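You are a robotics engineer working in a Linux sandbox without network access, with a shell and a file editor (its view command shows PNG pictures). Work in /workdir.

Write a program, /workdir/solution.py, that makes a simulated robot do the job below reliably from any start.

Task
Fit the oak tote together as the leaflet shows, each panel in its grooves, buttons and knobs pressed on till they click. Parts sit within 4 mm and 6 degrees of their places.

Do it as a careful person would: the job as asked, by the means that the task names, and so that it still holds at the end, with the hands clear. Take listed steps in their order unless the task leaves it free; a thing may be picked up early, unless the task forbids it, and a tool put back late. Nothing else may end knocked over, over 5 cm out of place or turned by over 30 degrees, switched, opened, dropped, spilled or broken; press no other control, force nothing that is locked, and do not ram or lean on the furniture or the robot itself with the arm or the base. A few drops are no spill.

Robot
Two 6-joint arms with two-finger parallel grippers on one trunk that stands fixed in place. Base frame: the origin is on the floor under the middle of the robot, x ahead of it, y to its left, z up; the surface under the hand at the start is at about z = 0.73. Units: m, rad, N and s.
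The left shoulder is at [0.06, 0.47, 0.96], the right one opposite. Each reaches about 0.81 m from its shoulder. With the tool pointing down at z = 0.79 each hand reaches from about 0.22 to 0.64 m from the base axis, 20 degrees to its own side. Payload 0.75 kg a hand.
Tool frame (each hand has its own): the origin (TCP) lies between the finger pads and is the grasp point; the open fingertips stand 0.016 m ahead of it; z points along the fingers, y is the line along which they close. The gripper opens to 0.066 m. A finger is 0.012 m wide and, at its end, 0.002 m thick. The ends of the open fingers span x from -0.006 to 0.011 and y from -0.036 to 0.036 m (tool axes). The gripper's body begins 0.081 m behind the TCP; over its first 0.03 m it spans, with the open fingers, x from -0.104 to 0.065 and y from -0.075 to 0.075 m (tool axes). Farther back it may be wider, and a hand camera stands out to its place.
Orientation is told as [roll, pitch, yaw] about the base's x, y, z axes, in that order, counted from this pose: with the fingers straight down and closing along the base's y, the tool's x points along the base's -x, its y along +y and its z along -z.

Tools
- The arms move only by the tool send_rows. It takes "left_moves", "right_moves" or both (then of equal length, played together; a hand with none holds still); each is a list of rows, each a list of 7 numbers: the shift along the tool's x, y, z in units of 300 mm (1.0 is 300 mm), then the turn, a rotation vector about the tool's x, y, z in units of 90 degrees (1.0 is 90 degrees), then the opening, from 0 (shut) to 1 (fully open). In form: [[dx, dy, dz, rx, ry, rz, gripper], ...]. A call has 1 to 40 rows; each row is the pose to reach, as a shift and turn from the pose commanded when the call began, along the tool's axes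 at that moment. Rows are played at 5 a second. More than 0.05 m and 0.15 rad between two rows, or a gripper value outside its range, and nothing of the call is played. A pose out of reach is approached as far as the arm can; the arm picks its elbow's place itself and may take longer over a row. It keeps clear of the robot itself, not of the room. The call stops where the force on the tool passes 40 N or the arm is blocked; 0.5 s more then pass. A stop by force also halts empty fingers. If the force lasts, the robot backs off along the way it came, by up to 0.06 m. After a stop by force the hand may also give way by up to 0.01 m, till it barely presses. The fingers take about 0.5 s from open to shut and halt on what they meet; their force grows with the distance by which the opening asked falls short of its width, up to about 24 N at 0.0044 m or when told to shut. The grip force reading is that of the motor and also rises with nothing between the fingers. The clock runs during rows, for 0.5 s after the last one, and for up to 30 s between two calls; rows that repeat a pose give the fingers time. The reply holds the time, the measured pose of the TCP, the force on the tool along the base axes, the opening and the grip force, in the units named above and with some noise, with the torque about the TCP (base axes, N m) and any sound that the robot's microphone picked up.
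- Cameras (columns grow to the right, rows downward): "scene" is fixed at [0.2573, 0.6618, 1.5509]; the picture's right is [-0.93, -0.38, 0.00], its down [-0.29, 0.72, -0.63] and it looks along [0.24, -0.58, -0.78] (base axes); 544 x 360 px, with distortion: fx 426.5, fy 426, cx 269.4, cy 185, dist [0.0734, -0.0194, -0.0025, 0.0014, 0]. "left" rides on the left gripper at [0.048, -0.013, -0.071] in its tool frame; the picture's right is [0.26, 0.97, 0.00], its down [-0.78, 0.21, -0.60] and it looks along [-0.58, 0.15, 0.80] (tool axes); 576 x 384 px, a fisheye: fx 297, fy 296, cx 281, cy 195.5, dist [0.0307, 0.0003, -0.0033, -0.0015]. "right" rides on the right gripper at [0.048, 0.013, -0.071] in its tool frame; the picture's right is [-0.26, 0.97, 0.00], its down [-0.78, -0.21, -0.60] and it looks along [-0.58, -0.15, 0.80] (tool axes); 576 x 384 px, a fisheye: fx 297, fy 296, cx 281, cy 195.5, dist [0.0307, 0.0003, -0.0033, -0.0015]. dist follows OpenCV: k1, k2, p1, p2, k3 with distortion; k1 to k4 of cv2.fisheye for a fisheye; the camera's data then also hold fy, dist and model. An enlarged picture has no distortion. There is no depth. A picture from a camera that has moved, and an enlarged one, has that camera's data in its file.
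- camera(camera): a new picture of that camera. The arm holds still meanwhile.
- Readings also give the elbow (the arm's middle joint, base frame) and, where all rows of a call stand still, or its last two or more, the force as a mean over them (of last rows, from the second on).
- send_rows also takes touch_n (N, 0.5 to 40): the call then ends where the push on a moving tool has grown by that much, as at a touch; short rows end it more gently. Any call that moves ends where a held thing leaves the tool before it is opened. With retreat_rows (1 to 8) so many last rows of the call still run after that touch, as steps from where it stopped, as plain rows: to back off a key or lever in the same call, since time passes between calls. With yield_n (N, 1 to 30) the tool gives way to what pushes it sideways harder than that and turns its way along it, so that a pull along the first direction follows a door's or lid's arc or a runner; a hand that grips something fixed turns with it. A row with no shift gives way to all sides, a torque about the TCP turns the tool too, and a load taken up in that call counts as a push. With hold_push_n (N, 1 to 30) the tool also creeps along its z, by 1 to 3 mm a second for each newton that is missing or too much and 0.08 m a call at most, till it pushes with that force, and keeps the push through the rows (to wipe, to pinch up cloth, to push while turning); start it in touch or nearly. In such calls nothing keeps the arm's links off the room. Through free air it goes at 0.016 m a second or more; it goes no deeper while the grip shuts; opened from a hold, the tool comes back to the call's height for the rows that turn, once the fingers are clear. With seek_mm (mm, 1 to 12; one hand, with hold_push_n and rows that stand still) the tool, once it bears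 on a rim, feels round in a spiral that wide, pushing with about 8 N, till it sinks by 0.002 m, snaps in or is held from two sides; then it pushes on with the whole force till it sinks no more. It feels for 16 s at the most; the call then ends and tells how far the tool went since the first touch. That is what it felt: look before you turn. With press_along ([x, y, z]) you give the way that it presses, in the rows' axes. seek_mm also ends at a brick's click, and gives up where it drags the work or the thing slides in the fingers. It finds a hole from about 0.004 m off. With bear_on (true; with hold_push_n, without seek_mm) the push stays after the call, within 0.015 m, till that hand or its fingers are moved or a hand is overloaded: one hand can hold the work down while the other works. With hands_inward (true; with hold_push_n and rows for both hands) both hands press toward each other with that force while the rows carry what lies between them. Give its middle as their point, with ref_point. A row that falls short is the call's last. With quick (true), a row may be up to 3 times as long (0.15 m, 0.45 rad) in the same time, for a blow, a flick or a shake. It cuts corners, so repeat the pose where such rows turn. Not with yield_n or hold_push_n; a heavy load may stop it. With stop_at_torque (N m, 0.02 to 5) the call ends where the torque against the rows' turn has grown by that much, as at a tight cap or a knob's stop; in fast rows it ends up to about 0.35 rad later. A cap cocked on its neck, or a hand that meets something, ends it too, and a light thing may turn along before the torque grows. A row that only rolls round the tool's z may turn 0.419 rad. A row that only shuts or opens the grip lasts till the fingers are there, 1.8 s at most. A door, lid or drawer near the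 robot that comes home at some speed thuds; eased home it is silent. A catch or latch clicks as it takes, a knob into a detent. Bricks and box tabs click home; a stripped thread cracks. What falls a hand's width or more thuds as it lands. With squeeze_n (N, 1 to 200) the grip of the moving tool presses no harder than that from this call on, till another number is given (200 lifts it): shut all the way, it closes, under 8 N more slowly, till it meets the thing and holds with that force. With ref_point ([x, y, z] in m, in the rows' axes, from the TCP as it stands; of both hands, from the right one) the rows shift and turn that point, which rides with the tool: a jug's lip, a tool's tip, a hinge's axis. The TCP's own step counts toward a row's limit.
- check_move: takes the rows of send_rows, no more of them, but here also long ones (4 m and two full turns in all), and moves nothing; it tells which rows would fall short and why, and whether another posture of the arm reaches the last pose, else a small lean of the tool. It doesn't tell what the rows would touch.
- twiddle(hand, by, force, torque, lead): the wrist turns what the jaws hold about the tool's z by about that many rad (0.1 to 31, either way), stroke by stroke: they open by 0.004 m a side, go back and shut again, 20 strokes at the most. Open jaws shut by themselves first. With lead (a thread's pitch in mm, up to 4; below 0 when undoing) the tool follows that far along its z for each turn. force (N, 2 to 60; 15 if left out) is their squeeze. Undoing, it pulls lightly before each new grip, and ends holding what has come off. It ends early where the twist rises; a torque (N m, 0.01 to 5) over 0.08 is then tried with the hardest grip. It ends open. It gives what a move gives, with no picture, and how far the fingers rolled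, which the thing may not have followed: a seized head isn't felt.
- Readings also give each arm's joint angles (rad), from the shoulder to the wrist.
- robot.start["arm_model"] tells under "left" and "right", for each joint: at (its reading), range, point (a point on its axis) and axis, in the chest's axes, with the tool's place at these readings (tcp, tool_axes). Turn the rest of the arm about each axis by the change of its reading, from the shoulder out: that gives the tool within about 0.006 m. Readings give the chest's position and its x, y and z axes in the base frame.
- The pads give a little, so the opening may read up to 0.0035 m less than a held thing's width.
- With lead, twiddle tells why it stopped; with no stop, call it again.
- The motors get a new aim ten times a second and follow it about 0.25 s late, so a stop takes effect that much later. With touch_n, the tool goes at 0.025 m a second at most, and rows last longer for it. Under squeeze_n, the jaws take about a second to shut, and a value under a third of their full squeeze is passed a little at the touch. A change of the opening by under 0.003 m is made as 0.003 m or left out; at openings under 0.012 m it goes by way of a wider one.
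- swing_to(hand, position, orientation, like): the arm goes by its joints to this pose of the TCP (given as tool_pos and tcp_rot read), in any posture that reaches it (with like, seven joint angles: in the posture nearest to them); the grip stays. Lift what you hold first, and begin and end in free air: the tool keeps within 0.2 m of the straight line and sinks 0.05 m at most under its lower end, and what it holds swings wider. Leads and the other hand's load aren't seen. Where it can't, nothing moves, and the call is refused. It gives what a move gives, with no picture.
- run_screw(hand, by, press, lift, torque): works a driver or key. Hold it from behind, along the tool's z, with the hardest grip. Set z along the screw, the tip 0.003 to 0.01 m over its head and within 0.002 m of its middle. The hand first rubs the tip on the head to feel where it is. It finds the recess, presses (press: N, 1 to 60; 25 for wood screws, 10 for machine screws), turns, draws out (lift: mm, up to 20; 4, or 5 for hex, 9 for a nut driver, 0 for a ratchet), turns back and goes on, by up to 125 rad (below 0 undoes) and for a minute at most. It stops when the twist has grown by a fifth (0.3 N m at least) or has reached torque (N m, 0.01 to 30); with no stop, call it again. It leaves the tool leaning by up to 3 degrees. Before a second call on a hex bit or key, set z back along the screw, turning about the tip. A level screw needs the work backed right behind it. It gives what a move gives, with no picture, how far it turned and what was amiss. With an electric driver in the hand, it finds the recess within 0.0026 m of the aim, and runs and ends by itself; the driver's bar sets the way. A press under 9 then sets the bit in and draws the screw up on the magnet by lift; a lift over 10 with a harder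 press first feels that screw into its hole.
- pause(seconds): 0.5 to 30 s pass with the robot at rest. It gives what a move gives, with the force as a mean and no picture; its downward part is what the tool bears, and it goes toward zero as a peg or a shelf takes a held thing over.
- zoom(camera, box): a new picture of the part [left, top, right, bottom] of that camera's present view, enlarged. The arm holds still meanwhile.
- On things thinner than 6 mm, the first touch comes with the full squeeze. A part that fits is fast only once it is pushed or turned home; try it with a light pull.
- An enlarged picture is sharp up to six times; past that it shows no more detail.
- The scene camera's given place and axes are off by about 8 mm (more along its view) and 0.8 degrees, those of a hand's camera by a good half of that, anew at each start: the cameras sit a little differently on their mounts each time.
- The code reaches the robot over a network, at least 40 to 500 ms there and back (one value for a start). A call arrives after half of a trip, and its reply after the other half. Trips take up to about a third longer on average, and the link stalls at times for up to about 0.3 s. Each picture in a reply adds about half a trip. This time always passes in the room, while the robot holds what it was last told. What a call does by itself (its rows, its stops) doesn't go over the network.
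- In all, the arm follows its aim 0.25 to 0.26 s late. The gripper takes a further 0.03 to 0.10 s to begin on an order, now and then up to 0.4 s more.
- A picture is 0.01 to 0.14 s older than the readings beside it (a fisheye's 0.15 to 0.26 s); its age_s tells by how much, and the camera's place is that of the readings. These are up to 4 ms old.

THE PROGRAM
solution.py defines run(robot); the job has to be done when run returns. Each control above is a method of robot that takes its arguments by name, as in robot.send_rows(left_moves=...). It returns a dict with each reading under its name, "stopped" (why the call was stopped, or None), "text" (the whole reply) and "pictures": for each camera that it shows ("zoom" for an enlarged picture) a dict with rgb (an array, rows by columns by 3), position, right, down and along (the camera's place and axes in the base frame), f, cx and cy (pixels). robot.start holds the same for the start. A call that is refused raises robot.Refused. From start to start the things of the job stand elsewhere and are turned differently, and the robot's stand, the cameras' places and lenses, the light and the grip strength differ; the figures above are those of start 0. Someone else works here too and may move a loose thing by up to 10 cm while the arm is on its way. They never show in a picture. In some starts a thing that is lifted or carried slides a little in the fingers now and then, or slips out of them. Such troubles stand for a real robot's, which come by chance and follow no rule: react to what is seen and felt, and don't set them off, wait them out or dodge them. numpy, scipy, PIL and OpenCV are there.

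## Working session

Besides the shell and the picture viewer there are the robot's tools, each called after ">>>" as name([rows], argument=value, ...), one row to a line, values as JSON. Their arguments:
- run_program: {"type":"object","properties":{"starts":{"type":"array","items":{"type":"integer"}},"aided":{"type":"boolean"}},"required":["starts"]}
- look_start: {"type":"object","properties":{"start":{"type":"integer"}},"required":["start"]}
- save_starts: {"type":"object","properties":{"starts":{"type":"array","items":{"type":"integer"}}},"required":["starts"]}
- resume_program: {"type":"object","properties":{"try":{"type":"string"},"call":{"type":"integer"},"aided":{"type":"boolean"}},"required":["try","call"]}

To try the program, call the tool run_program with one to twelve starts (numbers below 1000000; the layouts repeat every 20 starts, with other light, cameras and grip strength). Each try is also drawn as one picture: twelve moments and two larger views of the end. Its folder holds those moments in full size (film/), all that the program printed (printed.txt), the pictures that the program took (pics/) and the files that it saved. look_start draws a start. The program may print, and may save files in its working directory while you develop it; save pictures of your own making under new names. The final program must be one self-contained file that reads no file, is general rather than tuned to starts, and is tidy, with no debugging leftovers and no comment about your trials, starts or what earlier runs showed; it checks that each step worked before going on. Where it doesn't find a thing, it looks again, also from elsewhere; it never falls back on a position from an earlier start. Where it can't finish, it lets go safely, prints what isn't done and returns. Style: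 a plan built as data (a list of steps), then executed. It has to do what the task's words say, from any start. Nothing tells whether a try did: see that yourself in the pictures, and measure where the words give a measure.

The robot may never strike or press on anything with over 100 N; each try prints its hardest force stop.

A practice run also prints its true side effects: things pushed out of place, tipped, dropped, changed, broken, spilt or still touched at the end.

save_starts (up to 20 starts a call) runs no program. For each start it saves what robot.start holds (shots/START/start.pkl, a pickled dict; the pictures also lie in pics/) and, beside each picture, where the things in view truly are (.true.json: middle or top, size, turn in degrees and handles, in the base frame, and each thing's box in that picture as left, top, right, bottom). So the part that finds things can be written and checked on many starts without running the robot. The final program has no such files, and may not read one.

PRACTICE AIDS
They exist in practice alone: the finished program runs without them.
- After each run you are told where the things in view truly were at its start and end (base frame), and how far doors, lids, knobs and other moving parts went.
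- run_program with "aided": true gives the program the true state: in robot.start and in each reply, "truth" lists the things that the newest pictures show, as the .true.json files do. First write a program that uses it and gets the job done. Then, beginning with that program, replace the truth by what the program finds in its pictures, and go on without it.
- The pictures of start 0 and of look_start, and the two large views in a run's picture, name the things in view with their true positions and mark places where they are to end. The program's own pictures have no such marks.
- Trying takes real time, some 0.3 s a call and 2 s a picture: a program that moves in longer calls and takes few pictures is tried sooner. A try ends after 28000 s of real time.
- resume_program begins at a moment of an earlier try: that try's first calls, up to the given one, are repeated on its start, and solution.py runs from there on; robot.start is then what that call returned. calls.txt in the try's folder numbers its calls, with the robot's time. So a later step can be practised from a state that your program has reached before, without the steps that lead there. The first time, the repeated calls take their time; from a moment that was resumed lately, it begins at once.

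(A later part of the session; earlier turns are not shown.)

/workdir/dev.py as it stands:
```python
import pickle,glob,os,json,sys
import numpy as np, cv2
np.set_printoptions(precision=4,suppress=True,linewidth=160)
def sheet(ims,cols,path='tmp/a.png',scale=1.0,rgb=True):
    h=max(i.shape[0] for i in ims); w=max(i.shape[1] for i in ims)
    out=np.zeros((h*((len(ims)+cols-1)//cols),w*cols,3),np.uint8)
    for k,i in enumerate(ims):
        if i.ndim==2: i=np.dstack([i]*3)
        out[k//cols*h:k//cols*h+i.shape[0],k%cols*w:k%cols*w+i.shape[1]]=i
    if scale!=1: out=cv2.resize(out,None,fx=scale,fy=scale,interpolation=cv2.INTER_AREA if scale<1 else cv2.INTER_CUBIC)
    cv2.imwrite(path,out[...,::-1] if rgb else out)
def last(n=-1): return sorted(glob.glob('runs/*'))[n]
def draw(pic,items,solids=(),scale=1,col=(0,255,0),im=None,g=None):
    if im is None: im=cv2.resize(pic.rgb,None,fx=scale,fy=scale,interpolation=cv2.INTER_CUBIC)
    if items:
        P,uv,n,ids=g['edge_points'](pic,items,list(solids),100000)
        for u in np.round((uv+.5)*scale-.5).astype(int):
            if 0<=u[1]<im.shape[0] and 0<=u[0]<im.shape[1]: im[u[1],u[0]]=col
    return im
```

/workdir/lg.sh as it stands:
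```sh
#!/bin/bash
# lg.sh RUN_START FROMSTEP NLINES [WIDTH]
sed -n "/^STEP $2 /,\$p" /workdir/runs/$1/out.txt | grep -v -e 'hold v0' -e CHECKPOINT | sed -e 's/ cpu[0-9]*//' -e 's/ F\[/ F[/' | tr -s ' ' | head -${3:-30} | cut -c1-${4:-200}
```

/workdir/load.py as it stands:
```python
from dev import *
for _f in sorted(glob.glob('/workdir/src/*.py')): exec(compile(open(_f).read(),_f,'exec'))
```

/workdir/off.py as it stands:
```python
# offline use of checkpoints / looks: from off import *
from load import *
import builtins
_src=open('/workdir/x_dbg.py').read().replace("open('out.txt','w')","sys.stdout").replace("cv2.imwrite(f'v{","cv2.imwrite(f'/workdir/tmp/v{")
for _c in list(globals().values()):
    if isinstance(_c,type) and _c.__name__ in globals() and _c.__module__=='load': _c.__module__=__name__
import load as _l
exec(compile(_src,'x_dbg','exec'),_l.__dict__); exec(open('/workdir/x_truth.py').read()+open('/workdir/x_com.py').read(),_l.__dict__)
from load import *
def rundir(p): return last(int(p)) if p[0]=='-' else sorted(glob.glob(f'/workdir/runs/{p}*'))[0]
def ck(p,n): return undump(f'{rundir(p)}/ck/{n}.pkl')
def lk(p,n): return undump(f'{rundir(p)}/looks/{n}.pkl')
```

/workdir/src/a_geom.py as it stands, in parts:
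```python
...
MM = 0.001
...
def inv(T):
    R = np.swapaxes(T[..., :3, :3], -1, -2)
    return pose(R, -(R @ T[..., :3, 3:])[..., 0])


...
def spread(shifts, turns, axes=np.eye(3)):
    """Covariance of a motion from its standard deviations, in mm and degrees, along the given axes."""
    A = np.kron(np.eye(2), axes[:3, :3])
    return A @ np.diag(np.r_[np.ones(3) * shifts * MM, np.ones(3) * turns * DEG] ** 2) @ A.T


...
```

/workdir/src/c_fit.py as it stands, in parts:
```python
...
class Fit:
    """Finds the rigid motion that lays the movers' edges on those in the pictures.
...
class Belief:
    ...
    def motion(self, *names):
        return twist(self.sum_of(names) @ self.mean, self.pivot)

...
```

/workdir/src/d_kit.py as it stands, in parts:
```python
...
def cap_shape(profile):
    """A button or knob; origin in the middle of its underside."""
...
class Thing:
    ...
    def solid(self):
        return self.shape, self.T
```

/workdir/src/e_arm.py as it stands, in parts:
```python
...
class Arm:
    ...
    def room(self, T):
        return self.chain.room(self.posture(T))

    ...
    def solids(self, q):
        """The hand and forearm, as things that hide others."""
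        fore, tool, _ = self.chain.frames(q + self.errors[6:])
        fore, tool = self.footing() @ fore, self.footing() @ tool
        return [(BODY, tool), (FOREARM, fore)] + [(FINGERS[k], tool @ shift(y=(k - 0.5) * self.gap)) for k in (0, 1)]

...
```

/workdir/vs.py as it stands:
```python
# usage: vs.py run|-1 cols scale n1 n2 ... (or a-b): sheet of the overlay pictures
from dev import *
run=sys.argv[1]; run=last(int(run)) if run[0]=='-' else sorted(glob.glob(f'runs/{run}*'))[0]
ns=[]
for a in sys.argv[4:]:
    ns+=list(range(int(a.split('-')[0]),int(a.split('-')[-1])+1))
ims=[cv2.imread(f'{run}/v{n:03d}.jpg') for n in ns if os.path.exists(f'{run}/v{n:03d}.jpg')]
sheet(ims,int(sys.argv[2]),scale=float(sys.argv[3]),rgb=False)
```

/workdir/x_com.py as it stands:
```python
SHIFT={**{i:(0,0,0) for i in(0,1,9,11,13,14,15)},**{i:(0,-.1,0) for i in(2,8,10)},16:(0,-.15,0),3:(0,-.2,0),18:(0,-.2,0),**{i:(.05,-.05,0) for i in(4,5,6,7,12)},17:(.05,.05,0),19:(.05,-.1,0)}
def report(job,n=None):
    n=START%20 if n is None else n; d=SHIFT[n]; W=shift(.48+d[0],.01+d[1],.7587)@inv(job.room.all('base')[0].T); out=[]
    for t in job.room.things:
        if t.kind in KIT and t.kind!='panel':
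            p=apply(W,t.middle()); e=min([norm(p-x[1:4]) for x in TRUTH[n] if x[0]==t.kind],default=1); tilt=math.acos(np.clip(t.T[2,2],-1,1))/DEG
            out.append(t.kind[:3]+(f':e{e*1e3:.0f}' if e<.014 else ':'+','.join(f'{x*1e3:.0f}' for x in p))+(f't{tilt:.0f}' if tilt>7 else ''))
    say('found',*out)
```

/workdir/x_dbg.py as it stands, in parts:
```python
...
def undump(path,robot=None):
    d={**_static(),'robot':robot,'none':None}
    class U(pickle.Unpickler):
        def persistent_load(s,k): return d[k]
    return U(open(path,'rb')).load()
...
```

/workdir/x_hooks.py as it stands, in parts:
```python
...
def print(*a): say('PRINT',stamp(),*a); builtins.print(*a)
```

View /workdir/tmp/a.png

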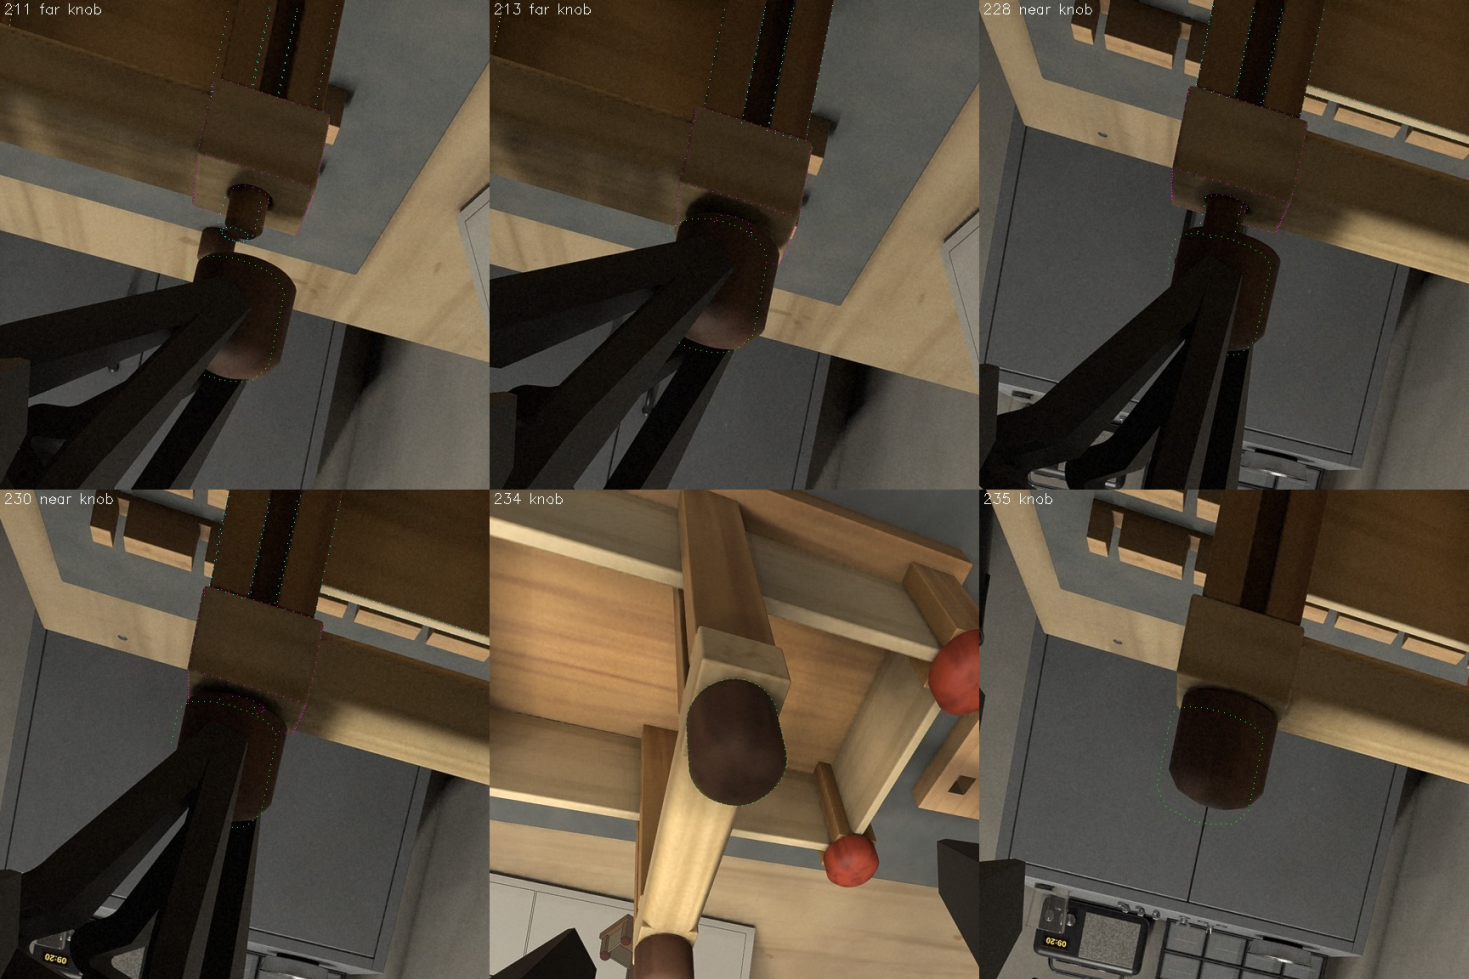

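```bash
cd /workdir; export OMP_NUM_THREADS=1 OPENBLAS_NUM_THREADS=1; cat > t_kn.py <<'E'
from off import *
from scipy.optimize import minimize
kind=sys.argv[1]
data=[]
for r in sorted(glob.glob('runs/027_start2[0134567]')):
    n=0
    for f in sorted(glob.glob(f'{r}/looks/*.pkl'),key=lambda f:-int(os.path.basename(f)[:-4])):
        s=undump(f)
        if s.step.kind==kind and len(s.pics)==2 and s.looks==1:
            s.pics[1].T=inv(s.belief.motion('watcher'))@s.pics[1].T
            data.append(s); n+=1
            if n>=2: break
print(len(data))
def prof(p): r,h,a,b,c,d,e=p; return np.array([(r-e,0),(r,e),(r,h-a),(r-b,h-c),(d,h)])*MM
def run(p,poses=None):
    sh=cap_shape(prof(p)); out=[]; res=[]
    for k,s in enumerate(data):
        T=s.thing.T if poses is None else poses[k]
        views=[]
        sol=[t.solid() for t in s.room.things if t is not s.thing]+s.arm.solids(s.arm.q)
        f=Fit(s.pics,[(sh,T)],sol,T[:3,3],spread(3 if poses is None else 1,1),80 if poses is None else 8); out.append(f.motion@T); res.append(f.score)
    return out,np.array(res)
p0=np.array({'knob':(13.1,25.7,5.8,2.9,1.8,4,1),'button':(15.9,17.8,5.7,3,1.8,5,1)}[kind])
best=(0,)
for sc in (.98,1,1.02,1.03,1.04,1.05,1.06,1.08):
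    P,res=run(p0*sc); print(sc,res.mean().round(3),np.round(res*100).astype(int)); best=max(best,(res.mean(),sc,P),key=first)
p=p0*best[1]; P=best[2]; cur=run(p,P)[1].mean()
for step in (.3,.15,.08):
  for rep in range(2):
    for i in range(7):
        for sg in (1,-1):
            q=p.copy(); q[i]+=sg*step*(3 if i in(2,5) else 1); Q,res=run(q,P)
            if res.mean()>cur+.001: p,P,cur=q,Q,res.mean(); break
  print(p.round(2),cur.round(3))
E
(timeout 560 python t_kn.py knob > tmp/d1.txt 2>&1 & timeout 560 python t_kn.py button > tmp/d2.txt 2>&1; wait); cat tmp/d1.txt tmp/d2.txt
```

```text
10
0.98 0.72 [73 74 51 72 74 79 76 68 77 76]
1 0.75 [72 75 70 73 74 81 79 72 77 77]
1.02 0.763 [73 78 71 74 75 83 78 75 77 78]
1.03 0.758 [75 77 71 73 76 83 78 71 76 78]
1.04 0.753 [74 75 71 73 76 83 79 72 76 75]
1.05 0.757 [75 81 71 73 76 83 79 72 73 76]
1.06 0.656 [74 38 68 73 75 81 78 56 38 74]
1.08 0.489 [72 38 41 41 38 80 47 52 41 39]
[13.4 25.9  5.9  3.3  1.8  5.   1. ] 0.825
[13.4 25.9  5.9  3.   2.   5.4  1. ] 0.838
[13.4 25.9  5.9  3.   2.   5.4  1. ] 0.838
14
0.98 0.686 [28 69 77 69 60 81 84 84 70 80 68 83 42 65]
1 0.714 [28 60 79 68 66 85 85 85 71 79 69 82 76 65]
1.02 0.693 [34 65 77 67 67 83 85 83 71 79 70 82 50 58]
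1.03 0.684 [34 65 79 65 67 82 84 82 70 75 70 81 45 58]
1.04 0.665 [30 64 74 70 65 81 81 81 59 72 71 78 44 60]
1.05 0.641 [35 63 70 58 63 79 79 81 58 61 76 76 45 54]
1.06 0.61 [36 57 74 56 63 77 77 79 58 55 69 59 44 50]
1.08 0.479 [36 55 64 56 57 41 43 40 54 37 61 34 43 49]
[15.9 17.5  5.7  3.   1.8  6.8  0.7] 0.786
[15.9 17.8  6.2  3.1  1.9  7.7  0.8] 0.829
[15.9 17.9  6.2  3.1  1.9  7.7  0.8] 0.836
```

```bash
cd /workdir; ./lg.sh 027_start20 2 36 170 | sed -e 's/ tote \[[^]]*\]//' -e 's/ gap.*//'
```

```text
STEP 2 far left post [124 t268]
[132 t285] sight corner post [ 0.4 -0.4 0.1] 1deg tilt 0 0.51 v[19, 20, 21]
[132 t285] pick left corner post [356. 161. 756.] p[ 0. 0. 35.] az90 t15 room 0.41
 see v22 [ 0.4 -0.6 -0. 0.2 -0.2 1.1] 0.54/46
 shut [ 0.8 0. 1.1 -0.1 -0.1 0.3] F[-4.7, 4.0, 3.1]
 hold v23 [ 2.4 -0.1 -0.7 -0.8 0.3 -0.5] 0.35/30
[140 t304] fit left p[ 0. -3. 36.] az-93 t15 drop 0 room 0.23
 look v[24, 25] miss [-0.8 2.2 12.5] rot [ 0.8 0.1 -0.3] sc [53 58 55 15] F[2.9, -1.6, 6.8]
 edged 16 [-2.7 4.6 12.7] [ 2.7 -4.6 12.7 -1.4 -0.3 0.1] F[-12.2, 6.7, 17.2]
 plunged 3 [-3.2 9.4 12.1] F[-5.7, 2.3, 21.4]
 look v[26, 27] miss [-1.5 9. 11.7] rot [ 1.9 -1.2 1.3] sc [41 49 53 34] F[-5.7, 2.3, 21.4]
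 look v[28, 29] miss [-0.3 5. 12.9] rot [ 0.4 0.6 -0.6] sc [46 51 52 35] F[14.3, -9.4, 3.6]
 look v[30, 31] miss [-0.3 4.7 13.3] rot [ 0.3 0.6 -0.4] sc [43 53 54 36] F[-6.0, 2.3, 7.2]
 edged 16 [-3.4 5.8 9. ] [ 3.5 -5.1 9. -1.6 -0.5 0.8] F[-6.7, 1.2, 31.3]
 plunged 3 [-4.5 7.1 8.6] F[-14.7, 6.7, 23.7]
 look v[32, 33] miss [-4.2 5.1 0.5] rot [0.3 0.5 0.6] sc [47 60 65 52] F[-14.7, 6.7, 23.7]
 look v[34, 35] miss [-0.1 -1.6 0.5] rot [ 0.6 0.1 -0.4] sc [68 66 77 51] F[13.8, -10.8, 1.3]
 edged 16 [-3.2 -6.1 1.3] [ 3.6 5.5 1.3 0.8 -0.5 0.1] F[11.8, -6.0, 6.4]
 plunged 3 [-3.5 -6.2 1.2] F[-1.7, -0.4, 17.7]
 look v[36, 37] miss [-3.8 -6.7 0.7] rot [-1.1 0.6 0.3] sc [64 65 77 51] F[-1.7, -0.4, 17.7]
 look v[38, 39] miss [-0.9 -7.9 1.7] rot [-0.8 -0.4 0.2] sc [85 69 78 50] F[7.1, -4.0, -1.9]
 look v[40, 41] miss [ 0. -6.1 2.5] rot [-0.8 -0.4 0.2] sc [68 66 79 51] F[-3.1, 1.5, -0.8]
 look v[42, 43] miss [-0. -6. 2.6] rot [-0.9 -0.4 0.2] sc [67 67 79 50] F[1.0, 0.2, -1.4]
 look v[44, 45] miss [ 1.7 -3.1 3.2] rot [-0.1 -0.7 0.1] sc [55 61 79 48] F[-3.1, 1.6, -3.3]
 edged 5 [-1.1 0.6 1.8] [ 0.8 0. 1.8 -0.1 0. 0.1] F[0.5, -0.6, -2.4]
 plunged 3 [-2. 1.1 1. ] F[3.6, -1.3, 12.4]
 look v[46, 47] miss [-2.2 0.5 0.7] rot [0. 0.1 0. ] sc [48 61 69 53] F[3.6, -1.3, 12.4]
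PRINT [244 t402] far left post: the far left post does not go in
[244 t402] fit left p[ 0. -3. 41.] az-89 t15 drop 0 room 0.24
 look v[48, 49] miss [-0.6 0.2 9.2] rot [-0.3 0.3 -0.5] sc [48 60 59 53] F[6.4, -3.1, 1.6]
 edged 8 [-0.4 0.1 2.5] [ 0.4 -0.1 2.5 -0.5 0. 0.5] F[1.3, -0.4, 1.7]
 plunged 3 [ 1.3 0.2 -6. ] F[3.1, -1.5, 3.8]
 look v[50, 51] miss [ 0.5 -0.4 -6.9] rot [ 0.6 -0.6 0.7] sc [78 72 73 51] F[3.1, -1.5, 3.8]
 seated 3 [0.1 0.5 1.7] F[-1.4, 1.3, 8.1]
 let go at [539.2 125.5 761.9] [-0.3 -0.2] F[-1.4, 1.3, 8.1]
[271 t430] measure [-0.3 -0.3 1.2 -0.6 -0.1 -0.6] 0.49 v[52, 53] 
```

```bash
cd /workdir; python vs.py 027_start20 4 0.62 22 23 24 25 32 33 34 35; grep -A60 'STEP 2 ' runs/027_start20/out.txt | grep 'hold v' | head -8
```

```text
  hold v23 [ 2.4 -0.1 -0.7 -0.8  0.3 -0.5] 0.35/30 gap 25.2
  hold v0 [ 0.2 -0.1 -0.   0.2 -0.4 -0.2] 0.58/20 gap 25.2
  hold v0 [-0.4 -0.1 -0.2  1.1 -0.1 -1.2] 0.52/17 gap 25.2
  hold v0 [-0.   0.  -0.4 -0.1 -0.1 -0.2] 0.51/18 gap 25.2
  hold v0 [-0.3  0.  -0.6 -0.  -0.1 -0.2] 0.52/19 gap 25.2
  hold v0 [ 2.  -0.1  6.7 -0.1  1.4  0.3] 0.59/21 gap 25.2
  hold v0 [-0.2  0.1 -0.5 -0.4 -0.9 -0.2] 0.65/21 gap 25.2
  hold v0 [-0.   0.  -0.2 -0.1  0.2 -0.2] 0.65/21 gap 25.2
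```

View /workdir/tmp/a.png

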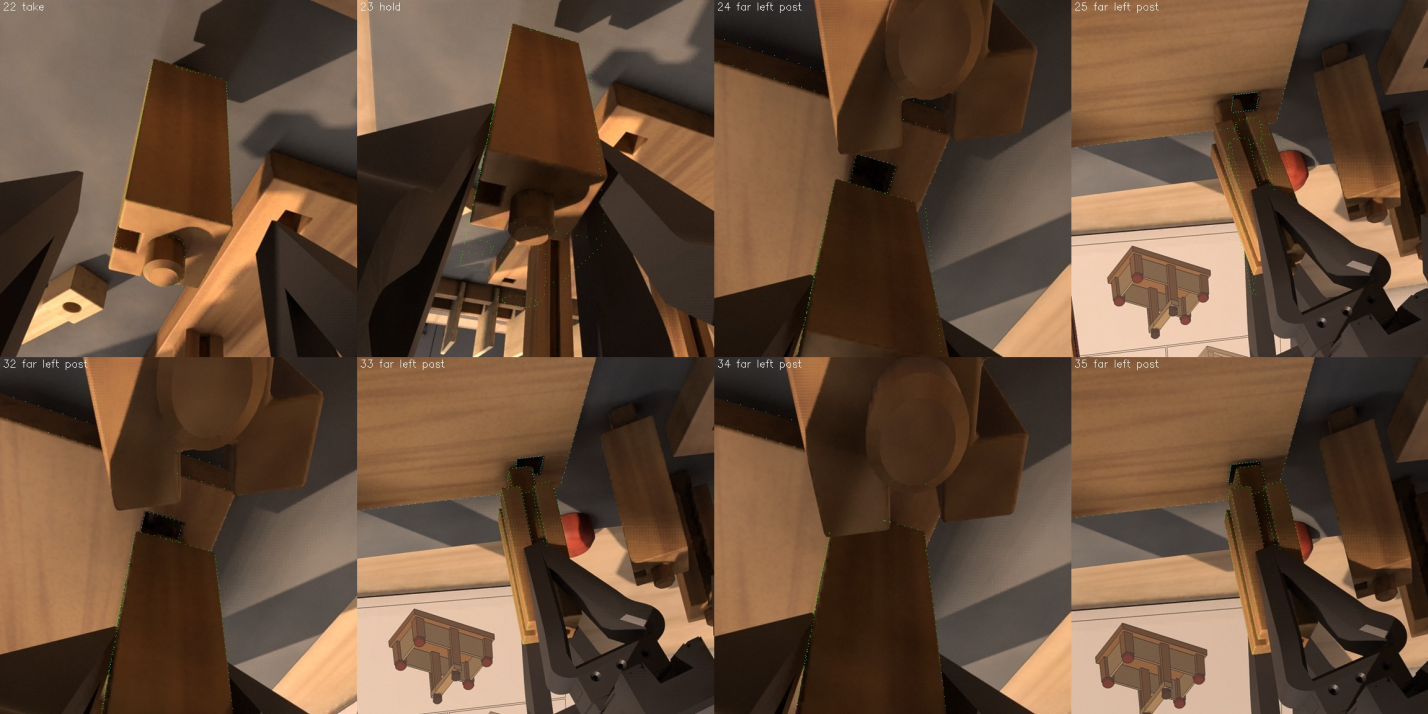

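```bash
cd /workdir; cat > t_bore.py <<'E'
import sys,glob,re
for r in sorted(glob.glob(f'/workdir/runs/{sys.argv[1]}*')):
    out=[]; step=None; mode='g'
    for l in open(r+'/out.txt'):
        if l.startswith('STEP'):
            step=int(l.split()[1])
            if step>=12 and step!=16: out.append(f'| {step}:')
        if ' push ' in l: mode='P'
        if ' fit ' in l: mode='g'
        if l.startswith('  bore') and step>=12:
            w=l.split()[1:]; last=w[-1]; x,y,z=map(float,last.split(':')[0].split(','))
            out.append(f"{mode}{2*len(w)}{'*' if '*' in last else ''}({(x*x+y*y)**.5:.0f},F{max(int(v.split(':')[1].strip('*')) for v in w)})")
        if ' measure ' in l and step>=12 and step!=16:
            m=re.search(r'measure \[([^\]]*)\]',l); out.append('h'+m.group(1).split()[2] if m else 'hNone')
    print(r[-2:],' '.join(out))
E
python t_bore.py 027
```

```text
20 | 12: g8*(1,F6) h0.8 | 13: g8*(2,F2) h1. | 14: g4*(1,F7) h1. | 15: g16(3,F10) h2.1 P8*(1,F6) h0.8 | 17: g16(3,F16) h5.2 P16*(4,F15) h0.8 | 18: g16(2,F11) h5.8 P12*(1,F15) h5.4 P30(4,F22) h5.5 P30(3,F23) h2.6
21 | 12: g4*(2,F6) h0.6 | 13: g10*(2,F7) h0.7 | 14: g16*(2,F3) h1.1 | 15: g4*(1,F5) h1. | 17: g16(2,F14) h4.2 P30(4,F24) h2.9 P16*(3,F13) h1.6 | 18: g16(4,F14) h5.4 P14*(2,F10) h5.4 P30(4,F22) h5.5 P30(3,F25) h2.1
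22 
23 | 12: g8*(2,F6) h3.2 P30(3,F22) h1.3 | 13: g2*(2,F4) h0.6 | 14: g8*(2,F4) h1. | 15: g4*(2,F4) h0.6 | 17: g16*(2,F10) h3.7 P30(4,F26) h2.4 P30(2,F32) h2.2 P30(3,F24) h2.2
24 | 12: g8*(1,F5) h0.8 | 13: g10*(2,F10) h1. | 14: g2*(1,F6) h1.1 | 15: g4*(1,F9) h1. | 17: g16*(3,F13) h3.
25 | 12: g8*(2,F7) h0.8 | 13: g4*(1,F6) h0.7 | 14: g4*(0,F7) h1.7 | 15: g16*(2,F4) h0.7 | 17: g16(2,F15) h1.8 P16*(2,F17) h1. | 18: g16(2,F15) h2.4 P10*(1,F12) h5.1 P30(3,F24) h4.6 P30(3,F32) h4.6
26 | 12: g10*(1,F4) h0.7 | 13: g8*(0,F9) h0.6 | 14: g4*(0,F5) h0.9 | 15: g4*(1,F5) h0.6 | 17: g16(4,F13) h2. P16*(3,F15) h2.5 P30(6,F28) h5.9 P30(4,F26) h5.9
27 | 12: g6*(2,F8) h1.1 | 13: g8*(1,F5) h0.8 | 14: g2*(1,F4) h0.6 | 15: g10*(1,F7) h0.5 | 17: g16(1,F18) h1.6 P16*(2,F11) h4. P30(3,F27) h4.7 P30(4,F23) h4.8
28 
29 
```

```bash
cd /workdir; ./lg.sh 027_start22 5 16 170; echo; ./lg.sh 027_start28 1 100 190 | grep -v -e edged -e plunged -e seated -e shut | sed -n '5,26p'
```

```text
STEP 5 near right post [295 t548]
[301 t564] sight corner post [ 0. 0.5 -2.6] 3deg tilt 78 0.53 v[66, 67, 68]
[301 t564] pick left corner post [500. 322. 743.] p[ 0. 0. 14.] az0 t78 room 0.50
 see v69 [-0.3 0.1 -0.1 1.3 0.7 0.3] 0.64/42
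 shut [ 0.3 0. 0.4 0.2 -0. -0. ] F[0.4, -0.7, 3.1] gap 45.1
 hold v70 [ 0.6 0. -2.3 0.2 0.5 -0. ] 0.53/31 gap 25.1
[309 t579] hand over from left p[ 0. 0. 55.] az180 t25 at [272. -78. 901.]
 see v71 [ 1.5 -0.9 1.8 -2.8 -0.4 1. ] 0.14/14
PRINT [313 t600] near right post: the corner post is not where it was seen
[313 t600] hand over from left p[ 0. 0. 55.] az180 t35 at [278. 102. 886.]
 see v72 [ 2.5 -1.3 1.9 -1.1 -1.6 -0.1] 0.16/17
PRINT [316 t610] near right post: the corner post is not where it was seen
[316 t610] hand over from left p[ 0. 0. 55.] az180 t15 at [369. 121. 887.]
 see v73 [-2.6 -1. -2. -0.1 -1.3 -0.5] 0.11/12
PRINT [320 t624] near right post: the corner post is not where it was seen
[320 t624] hand over from left p[ 0. 0. 55.] az180 t25 at [272. -78. 901.]

[133 t321] fit left p[ 0. 14. 64.] az-90 t42 drop 0 room 0.26
 look v[19, 20] miss [11.5 -4.8 19.3] rot [-0.8 -5.5 -0. ] sc [64 19 59 12] tote [ 0.6 -3. 0.5] F[-3.2, 5.9, 6.1] gap 25.1
 look v[21, 22] miss [-2. -6.2 17. ] rot [-1.1 1. 0.1] sc [64 16 58 11] tote [-0.4 -1.2 0.7] F[4.6, -4.5, 7.4] gap 25.1
 look v[23, 24] miss [ 0.4 -5.8 15.7] rot [-0.9 -0.7 0.1] sc [66 17 59 10] tote [ 0.2 -0.5 1. ] F[-7.2, 7.1, 7.0] gap 25.1
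 look v[25, 26] miss [-0.5 -5.8 17.6] rot [-0.4 0.2 0.3] sc [66 18 59 10] tote [ 0. -0.1 0.9] F[8.9, -8.4, 5.4] gap 25.1
 look v[27, 28] miss [-0.4 -4.8 16.7] rot [-0.7 -0.2 0.2] sc [68 17 58 10] tote [-0. 0.1 0.8] F[-3.8, 3.6, 10.3] gap 25.1
 look v[29, 30] miss [ 7. 14.4 -26.4] rot [ 2.7 -3. -0.6] sc [67 15 52 10] tote [-0.4 0.6 0.3] F[1.4, -2.8, 1.0] gap 25.1
 let go at [416.7 -91. 742.3] [1.5 1.2] F[1.3, -1.4, 0.7] gap 25.1
[164 t366] measure None 0.12 v[31, 32] 
PRINT [164 t366] near tall post: the tall post is not in its place
[173 t392] searched {'tall post': 1} found [('tall post', array([421., -94., 769.]), 90)]
[179 t412] sight tall post [-0.2 -0.1 0.4] 1deg tilt 90 0.44 v[33, 34, 35]
[179 t412] pick right tall post [424. -17. 769.] p[ 0. 0. 65.] az0 t45 ^ room 0.38
 see v36 [-1.4 1. 0.1 0.5 0.4 0.5] 0.50/49
 hold v37 [ 0.5 0.3 0.5 0.6 -0.4 0.2] 0.51/46 gap 25.1
[187 t430] fit right p[-0. -4. 65.] az90 t44 drop 0 room 0.49
 look v[38, 39] miss [-6.3 -2.7 11.1] rot [-0.1 1.4 -0.8] sc [49 47 57 41] tote [ 0.1 3.5 -0.1] F[0.4, -0.6, 2.8] gap 25.1
 look v[40, 41] miss [-1.3 1. 8.2] rot [ 0.3 -0.3 0. ] sc [76 46 59 63] tote [-0.6 1. 0.6] F[-2.4, -1.0, 1.9] gap 25.1
 look v[42, 43] miss [-0.1 -0.1 -4.8] rot [ 0.7 0.7 -1.4] sc [72 47 57 59] tote [-0.1 0.1 0.4] F[-6.4, -2.9, 3.5] gap 25.1
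 let go at [425.1 -91.3 756.1] [0.1 0.3] F[-2.9, -2.0, 5.7] gap 25.1
[214 t472] measure [-0. -0.5 0.8 -0. 0.4 -0.6] 0.56 v[44, 45] 
STEP 2 far left post [214 t472]
```

```bash
cd /workdir; cat > vs2.py <<'E'
# vs2.py cols scale run:n,n,n run:n ...
from dev import *
ims=[cv2.imread(f'{glob.glob("runs/"+a.split(":")[0])[0]}/v{int(n):03d}.jpg') for a in sys.argv[3:] for n in a.split(':')[1].split(',')]
sheet(ims,int(sys.argv[1]),scale=float(sys.argv[2]),rgb=False)
E
python vs2.py 4 0.6 027_start22:69,70,71,72 027_start28:17,18,19,20;  ./lg.sh 027_start28 1 8 190;  ./lg.sh 027_start28 2 14 190
```

```text
STEP 1 near tall post [125 t303]
[125 t303] pick left tall post [526. 121. 756.] p[ 0. 0. 65.] az180 t45 room 0.38
 see v17 [-1.6 -1.7 1. -1.3 -0. -0.6] 0.52/48
 shut [-0.5 0.1 -0.4 0.1 -0.1 0. ] F[-9.4, 5.2, 2.3] gap 45.1
 hold v18 [-10.3 -0.2 8.9 0. -2.4 -0.8] 0.20/20 gap 25.1
[133 t321] fit left p[ 0. 14. 64.] az-90 t42 drop 0 room 0.26
 look v[19, 20] miss [11.5 -4.8 19.3] rot [-0.8 -5.5 -0. ] sc [64 19 59 12] tote [ 0.6 -3. 0.5] F[-3.2, 5.9, 6.1] gap 25.1
 look v[21, 22] miss [-2. -6.2 17. ] rot [-1.1 1. 0.1] sc [64 16 58 11] tote [-0.4 -1.2 0.7] F[4.6, -4.5, 7.4] gap 25.1
STEP 2 far left post [214 t472]
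[220 t486] sight button [-0. 1.4 1.4] 3deg tilt 2 0.43 v[46, 47, 48]
[220 t486] pick left button [624. 53. 737.] p[ 0. 0. 12.] az-30 t40 ^ room 0.03
 see v49 [ 0.4 0.9 0.7 -0.9 -0.5 1.1] 0.80/18
 shut [-0.1 0.2 0.3 -0.3 -0.1 -0. ] F[-14.4, 10.5, 4.2] gap 51.1
 hold v50 [ 1.2 -0. -5.5 0. 8.5 0.1] 0.16/4 gap 29.7
[228 t502] set down left at [352. 160. 761.] lean
 hold v51 [ 2.6 0. 0. -0. 2.6 0. ] 0.18/4 gap 29.7
 let go at [353. 158.6 761.9] [-21.9 -0.7] F[-4.4, 3.9, 8.2] gap 29.7
[244 t540] sight corner post [0. 0. 0.] 0deg tilt 1 0.30 v[52, 53, 54]
PRINT [244 t540] far left post: the corner post is not where it was seen
[252 t560] searched {'corner post': 1} found [('corner post', array([316., 328., 778.]), 1)]
[258 t604] sight corner post [0. 0. 0.] 0deg tilt 1 0.33 v[55, 56, 57]
PRINT [258 t604] far left post: the corner post is not where it was seen
```

View /workdir/tmp/a.png

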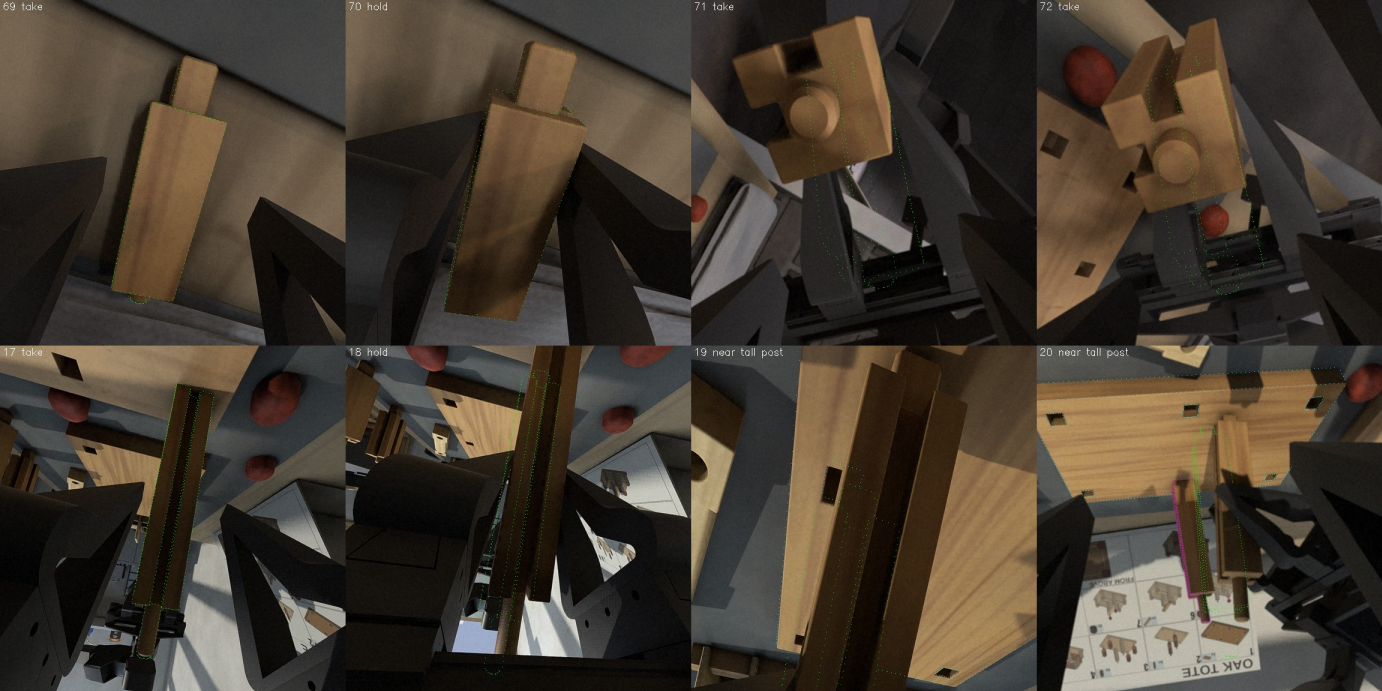

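```bash
cd /workdir; f() { grep -v -e edged -e plunged -e shut | sed -e 's/ tote \[[^]]*\]//' -e 's/ F\[[^]]*\]//'; }; ./lg.sh 027_start20 6 12 190 | f; echo; ./lg.sh 027_start29 6 60 170 | f | head -40 | cut -c1-150 | awk 'NR<=8 || /PRINT|measure|let go|searched/'; echo;  ./lg.sh 027_start29 10 16 190 | f
```

```text
STEP 6 far left panel [659 t930]
[659 t930] pick right panel [ 426. -229. 780.] p[40. 0. 25.] az180 t82 room 0.31
 see v171 [ 2.1 0.2 0.2 -0.3 1.1 -2.7] 0.57/18
 !! call 668 stopped in row 5 (right hand): the held thing left the tool; the commanded pose is now the measured one ['stopped in row 5 (right hand): the held thing left the tool; the comman
PRINT [668 t961] far left panel: the panel is not between the fingers
[677 t979] searched {'panel': 1} found [('panel', array([ 427., -237., 779.]), 0)]
[683 t996] sight panel [-0.4 0.2 0.2] 0deg tilt 0 0.47 v[172, 173, 174]
[683 t996] pick right panel [ 427. -236. 779.] p[40. 0. 16.] az180 t65 room 0.45
 see v175 [ 0.4 -0.3 0.5 -0.5 -0.1 -1.3] 0.54/14
 hold v176 [ 1.3 0.1 0.8 -0.4 -0.7 0.1] 0.52/14 gap 4.8

STEP 6 far left panel [383 t741]
[383 t741] pick right panel [ 420. -229. 779.] p[40. 0. 25.] az180 t65 room 0.34
 see v87 [-0.2 1. 1. 0.2 -0.2 -0.6] 0.56/14
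 hold v88 [ 0.9 0.1 0.4 0.3 1. -0.5] 0.44/11 gap 4.6
[392 t766] hand over from right p[ 0. 0. 16.] az0 t25 at [284. 111. 890.]
 see v89 [-1.8 -1.2 -2.4 -0.2 -0.1 0.3] 0.39/14
 let go at [285.1 109.3 894. ] [-22.7 36.3] gap 4.6
 hold v90 [ 1.7 0.5 10.9 0.6 -2.7 -0. ] 0.45/13 gap 4.8
 let go at [536.7 70.7 798.7] [-0.2 -0.6] gap 4.8
[449 t861] measure [ 3.3 -6.7 -2.5 0.8 -0.3 1.2] 0.26 v[105, 106] 
PRINT [449 t861] far left panel: the far left panel does not sit right
PRINT [457 t884] far left panel: the panel is not where it was seen
[542 t1106] searched {'panel': 1} found []
 let go at [289.5 -78.1 908.4] [4.1 5.2] gap 4.8
 let go at [530.1 69.3 795. ] [-0.4 -0.4] gap 4.8
[604 t1222] measure [ 0.9 -0.3 -0.6 -0.2 0.4 -1.3] 0.56 v[125, 126] 

STEP 10 left end panel [759 t1496]
[759 t1496] pick right panel [ 512. -228. 779.] p[40. 0. 25.] az180 t65 room 0.37
 see v167 [-0.3 0.3 0.8 -0.1 -0.1 -0.7] 0.53/13
 !! call 767 stopped in row 5 (right hand): the held thing left the tool; the commanded pose is now the measured one ['stopped in row 5 (right hand): the held thing left the tool; the comman
PRINT [767 t1516] left end panel: the panel is not between the fingers
[853 t1738] searched {'panel': 2} found [('panel', array([ 513., -232., 777.]), 0)]
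[859 t1758] sight panel [-0.6 0.6 1.5] 0deg tilt 0 0.43 v[168, 169, 170]
[859 t1758] pick right panel [ 512. -232. 779.] p[28. 0. 25.] az180 t65 room 0.37
 see v171 [-0.1 -0.2 0.8 0.3 0. -0.2] 0.58/14
 hold v172 [ 0.7 -0.1 1.8 -0.5 -0.5 -0.3] 0.64/16 gap 4.8
[867 t1778] hand over from right p[-14. 0. 16.] az0 t0 at [297. -15. 896.]
 see v173 [-0.4 0.6 1. 0.3 -0.2 -0.8] 0.68/21
 let go at [300.4 -15. 896.8] [-46. 16.7] gap 4.8
```

```bash
cd /workdir; ./lg.sh 027_start29 6 30 170 | sed -n '10,26p' | sed -e 's/ tote \[[^]]*\]//' -e 's/ gap.*//'; python vs2.py 4 0.6 027_start29:87,88,89,90,103,104,105,106
```

```text
 hold v90 [ 1.7 0.5 10.9 0.6 -2.7 -0. ] 0.45/13
[404 t796] fit left p[-1. 2. 26.] az-88 t22 drop 0 room 0.25
 look v[91, 92] miss [2. 2.7 7.6] [ 2.5 3.5 74.4] rot [-0.3 0.9 0.5] sc [64 58 41 51 22 70 56 54] F[20.0, -14.1, 2.4]
 edged 2 [ 0.2 -0.4 3.4] [ 0.8 -0.2 71.1] [ 0.4 0.2 3.4 -0.4 0. 0.1] F[-8.9, 6.3, -3.5]
 plunged 3 [ 2.5 -1.8 -9.9] [ 3.1 -1. 58.8] F[8.4, -4.6, 5.3]
 look v[93, 94] miss [ 3.9 0.8 -10. ] [ 3.7 1.8 54.6] rot [0.6 2.5 0.5] sc [52 65 45 29 21 60 18 11] F[8.4, -4.6, 5.3]
 look v[95, 96] miss [ 3.9 -7.1 -55.1] [ 6.8 -8.5 12.8] rot [-0.4 0.2 -0.9] sc [58 30 50 19 57 7 54 5] F[2.5, 0.9, 5.7]
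 look v[97, 98] miss [ 2.7 -3.8 -58.9] [ 5.5 -4.2 9. ] rot [-1.1 0.2 -0.3] sc [60 43 51 26 56 6 54 4] F[19.7, -11.5, 2.4]
 look v[99, 100] miss [ 2.4 -3.2 -57.7] [ 5.5 -2.9 11.9] rot [-0.9 -0.8 0.1] sc [61 39 50 26 55 4 54 4] F[-15.2, 13.1, -0.9]
 look v[101, 102] miss [ -0.1 -1.2 -64.6] [1.8 1.5 2.6] rot [0.7 0.7 1.5] sc [58 48 49 22 52 5 54 5] F[13.6, -6.7, 4.7]
 edged 6 [ -2.1 -0.6 -68.3] [-0.2 -0.7 0.7] [ 0.2 -0.6 0.7 0.3 0.4 -0.1] F[9.9, -4.5, 5.3]
 plunged 1 [ -1.7 0.2 -77.1] [ 0.2 0.4 -7.4] F[8.7, -2.9, 4.3]
 look v[103, 104] miss [ -2.4 -0.5 -76.8] [ 0.2 1.9 -9.6] rot [1. 0.7 1.4] sc [54 32 48 24 52 6 51 6] F[8.7, -2.9, 4.3]
 seated 3 [ 1. -5.1 3.5] [ 3.6 -5. 3. ] F[9.5, -1.1, 12.5]
 let go at [536.7 70.7 798.7] [-0.2 -0.6] F[9.5, -1.1, 12.5]
[449 t861] measure [ 3.3 -6.7 -2.5 0.8 -0.3 1.2] 0.26 v[105, 106] 
PRINT [449 t861] far left panel: the far left panel does not sit right
```

View /workdir/tmp/a.png

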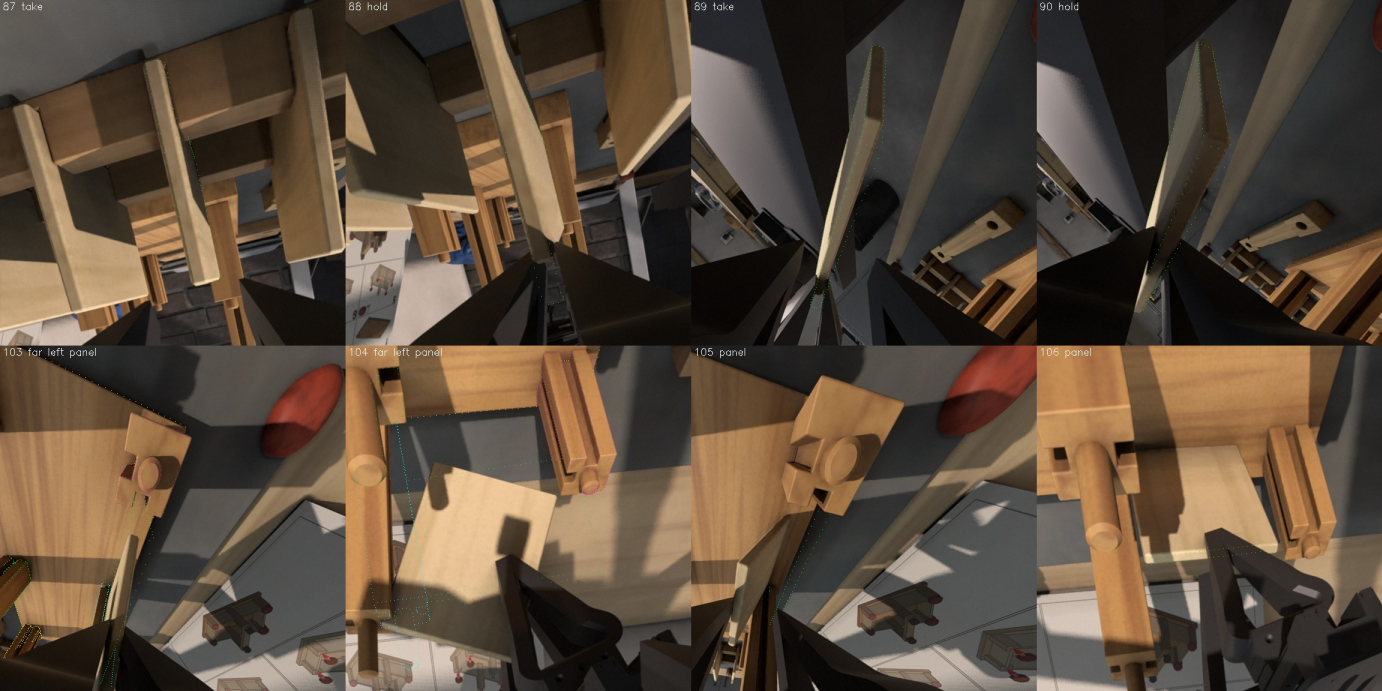

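```bash
cd /workdir; f() { grep -v -e edged -e plunged -e shut | sed -e 's/ tote \[[^]]*\]//' -e 's/ F\[[^]]*\]//' | cut -c1-140; }; head -3 runs/027_start28/out.txt | cut -c1-250; for n in 24 25 26 27; do echo == $n; grep -v -e 'hold v0' -e CHECKPOINT runs/027_start$n/out.txt | tr -s ' ' | sed -e 's/ cpu[0-9]*//' | grep -B3 -A1 -e 'PRINT.*not where' -e 'PRINT.*get hold' -e 'PRINT.*straight' | f | head -24; done; python vs2.py 3 0.7 027_start28:52,53,54
```

```text
found tal:e1 tal:e5 but:e1 but:e1 but:e1 but:578,136,747 kno:483,-506,743 kno:258,-413,744t92 bar:e1 cor:e1 cor:e2 cor:e2 cor:e4
STEP 0 far tall post [62 t149 cpu86]
[62 t149 cpu86] CHECKPOINT far tall post
== 24
[198 t396] sight corner post [-0.1 -0.4 0.6] 1deg tilt 0 0.55 v[34, 35, 36]
[198 t396] pick left corner post [361. 102. 757.] p[ 0. 0. 14.] az180 t15 room 0.33
 see v37 [-0.9 0.5 0.3 0.4 1.1 -0.2] 0.45/33
PRINT [207 t414] far right post: the left hand did not get hold of the corner post
[215 t431] sight corner post [ 1.1 -0.5 -0.5] 1deg tilt 0 0.54 v[38, 39, 40]
== 25
[914 t1590] measure [ 1.2 -0.6 0.7 -1. -1.2 -0.7] 0.59 v[223, 224] clicked
STEP 16 bar [914 t1590]
[923 t1618] sight bar [0. 0. 0.] 0deg tilt 0 0.30 v[225, 226, 227]
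PRINT [923 t1618] bar: the bar is not where it was seen
[931 t1635] searched {'bar': 1} found [('bar', array([370., -14., 749.]), 1)]
== 26
[1061 t1876] sight knob [-0.1 0.3 0.8] 3deg tilt 3 0.45 v[256, 257, 258]
[1061 t1876] pick right knob [ 330. -461. 730.] p[ 0. 0. 15.] az-75 t40 room 0.30
 see v259 [ 1. -0.6 0.4 0. 0.1 0.1] 0.03/1
PRINT [1064 t1883] far knob: the knob is not where it was seen
[1073 t1905] searched {'knob': 1} found [('knob', array([ 380., -520., 741.]), 3)]
== 27
 hold v43 [-0.5 0. -0.6 0.2 0.5 -0.2] 0.39/24 gap 25.2
[226 t489] hand over from left p[ 0. 0. 35.] az-90 t25 at [296. -74. 920.]
 see v44 [ 3.1 2.7 2.1 1.2 -1.7 4.5] 0.18/16
PRINT [230 t509] far right post: the corner post is not where it was seen
[230 t509] hand over from left p[ 0. 0. 55.] az-90 t25 at [293. -64. 921.]
 see v45 [ 2. 3.5 1.1 1.7 -0.9 4.2] 0.18/17
PRINT [234 t525] far right post: the corner post is not where it was seen
[234 t525] hand over from left p[ 0. 0. 35.] az-90 t25 at [296. -74. 920.]
 see v46 [ 1.6 4.9 -0.5 2.7 -2.9 3.7] 0.19/18
PRINT [238 t542] far right post: the corner post is not where it was seen
[238 t542] hand over from left p[ 0. 0. 35.] az-90 t45 at [296. -74. 919.]
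--
 look v[227, 228] miss [-1.1 3.2 0.6] [-0.2 0.4 -8.1] rot [-0.5 -4.4 1.3] sc [43 0 65 43 50 59 58 55] gap 24.6
PRINT [907 t1870] bar: the right hand cannot go straight there
[907 t1870] hand over from right p[25. 0. 0.] az-180 t125 at [301. 98. 916.]
 see v229 [ 0.9 -1.3 -2. 0.1 1.7 0.8] 0.29/17
PRINT [911 t1888] bar: the bar is not where it was seen
[911 t1888] hand over from right p[25. 0. 0.] az-180 t125 at [301. 98. 916.]
```

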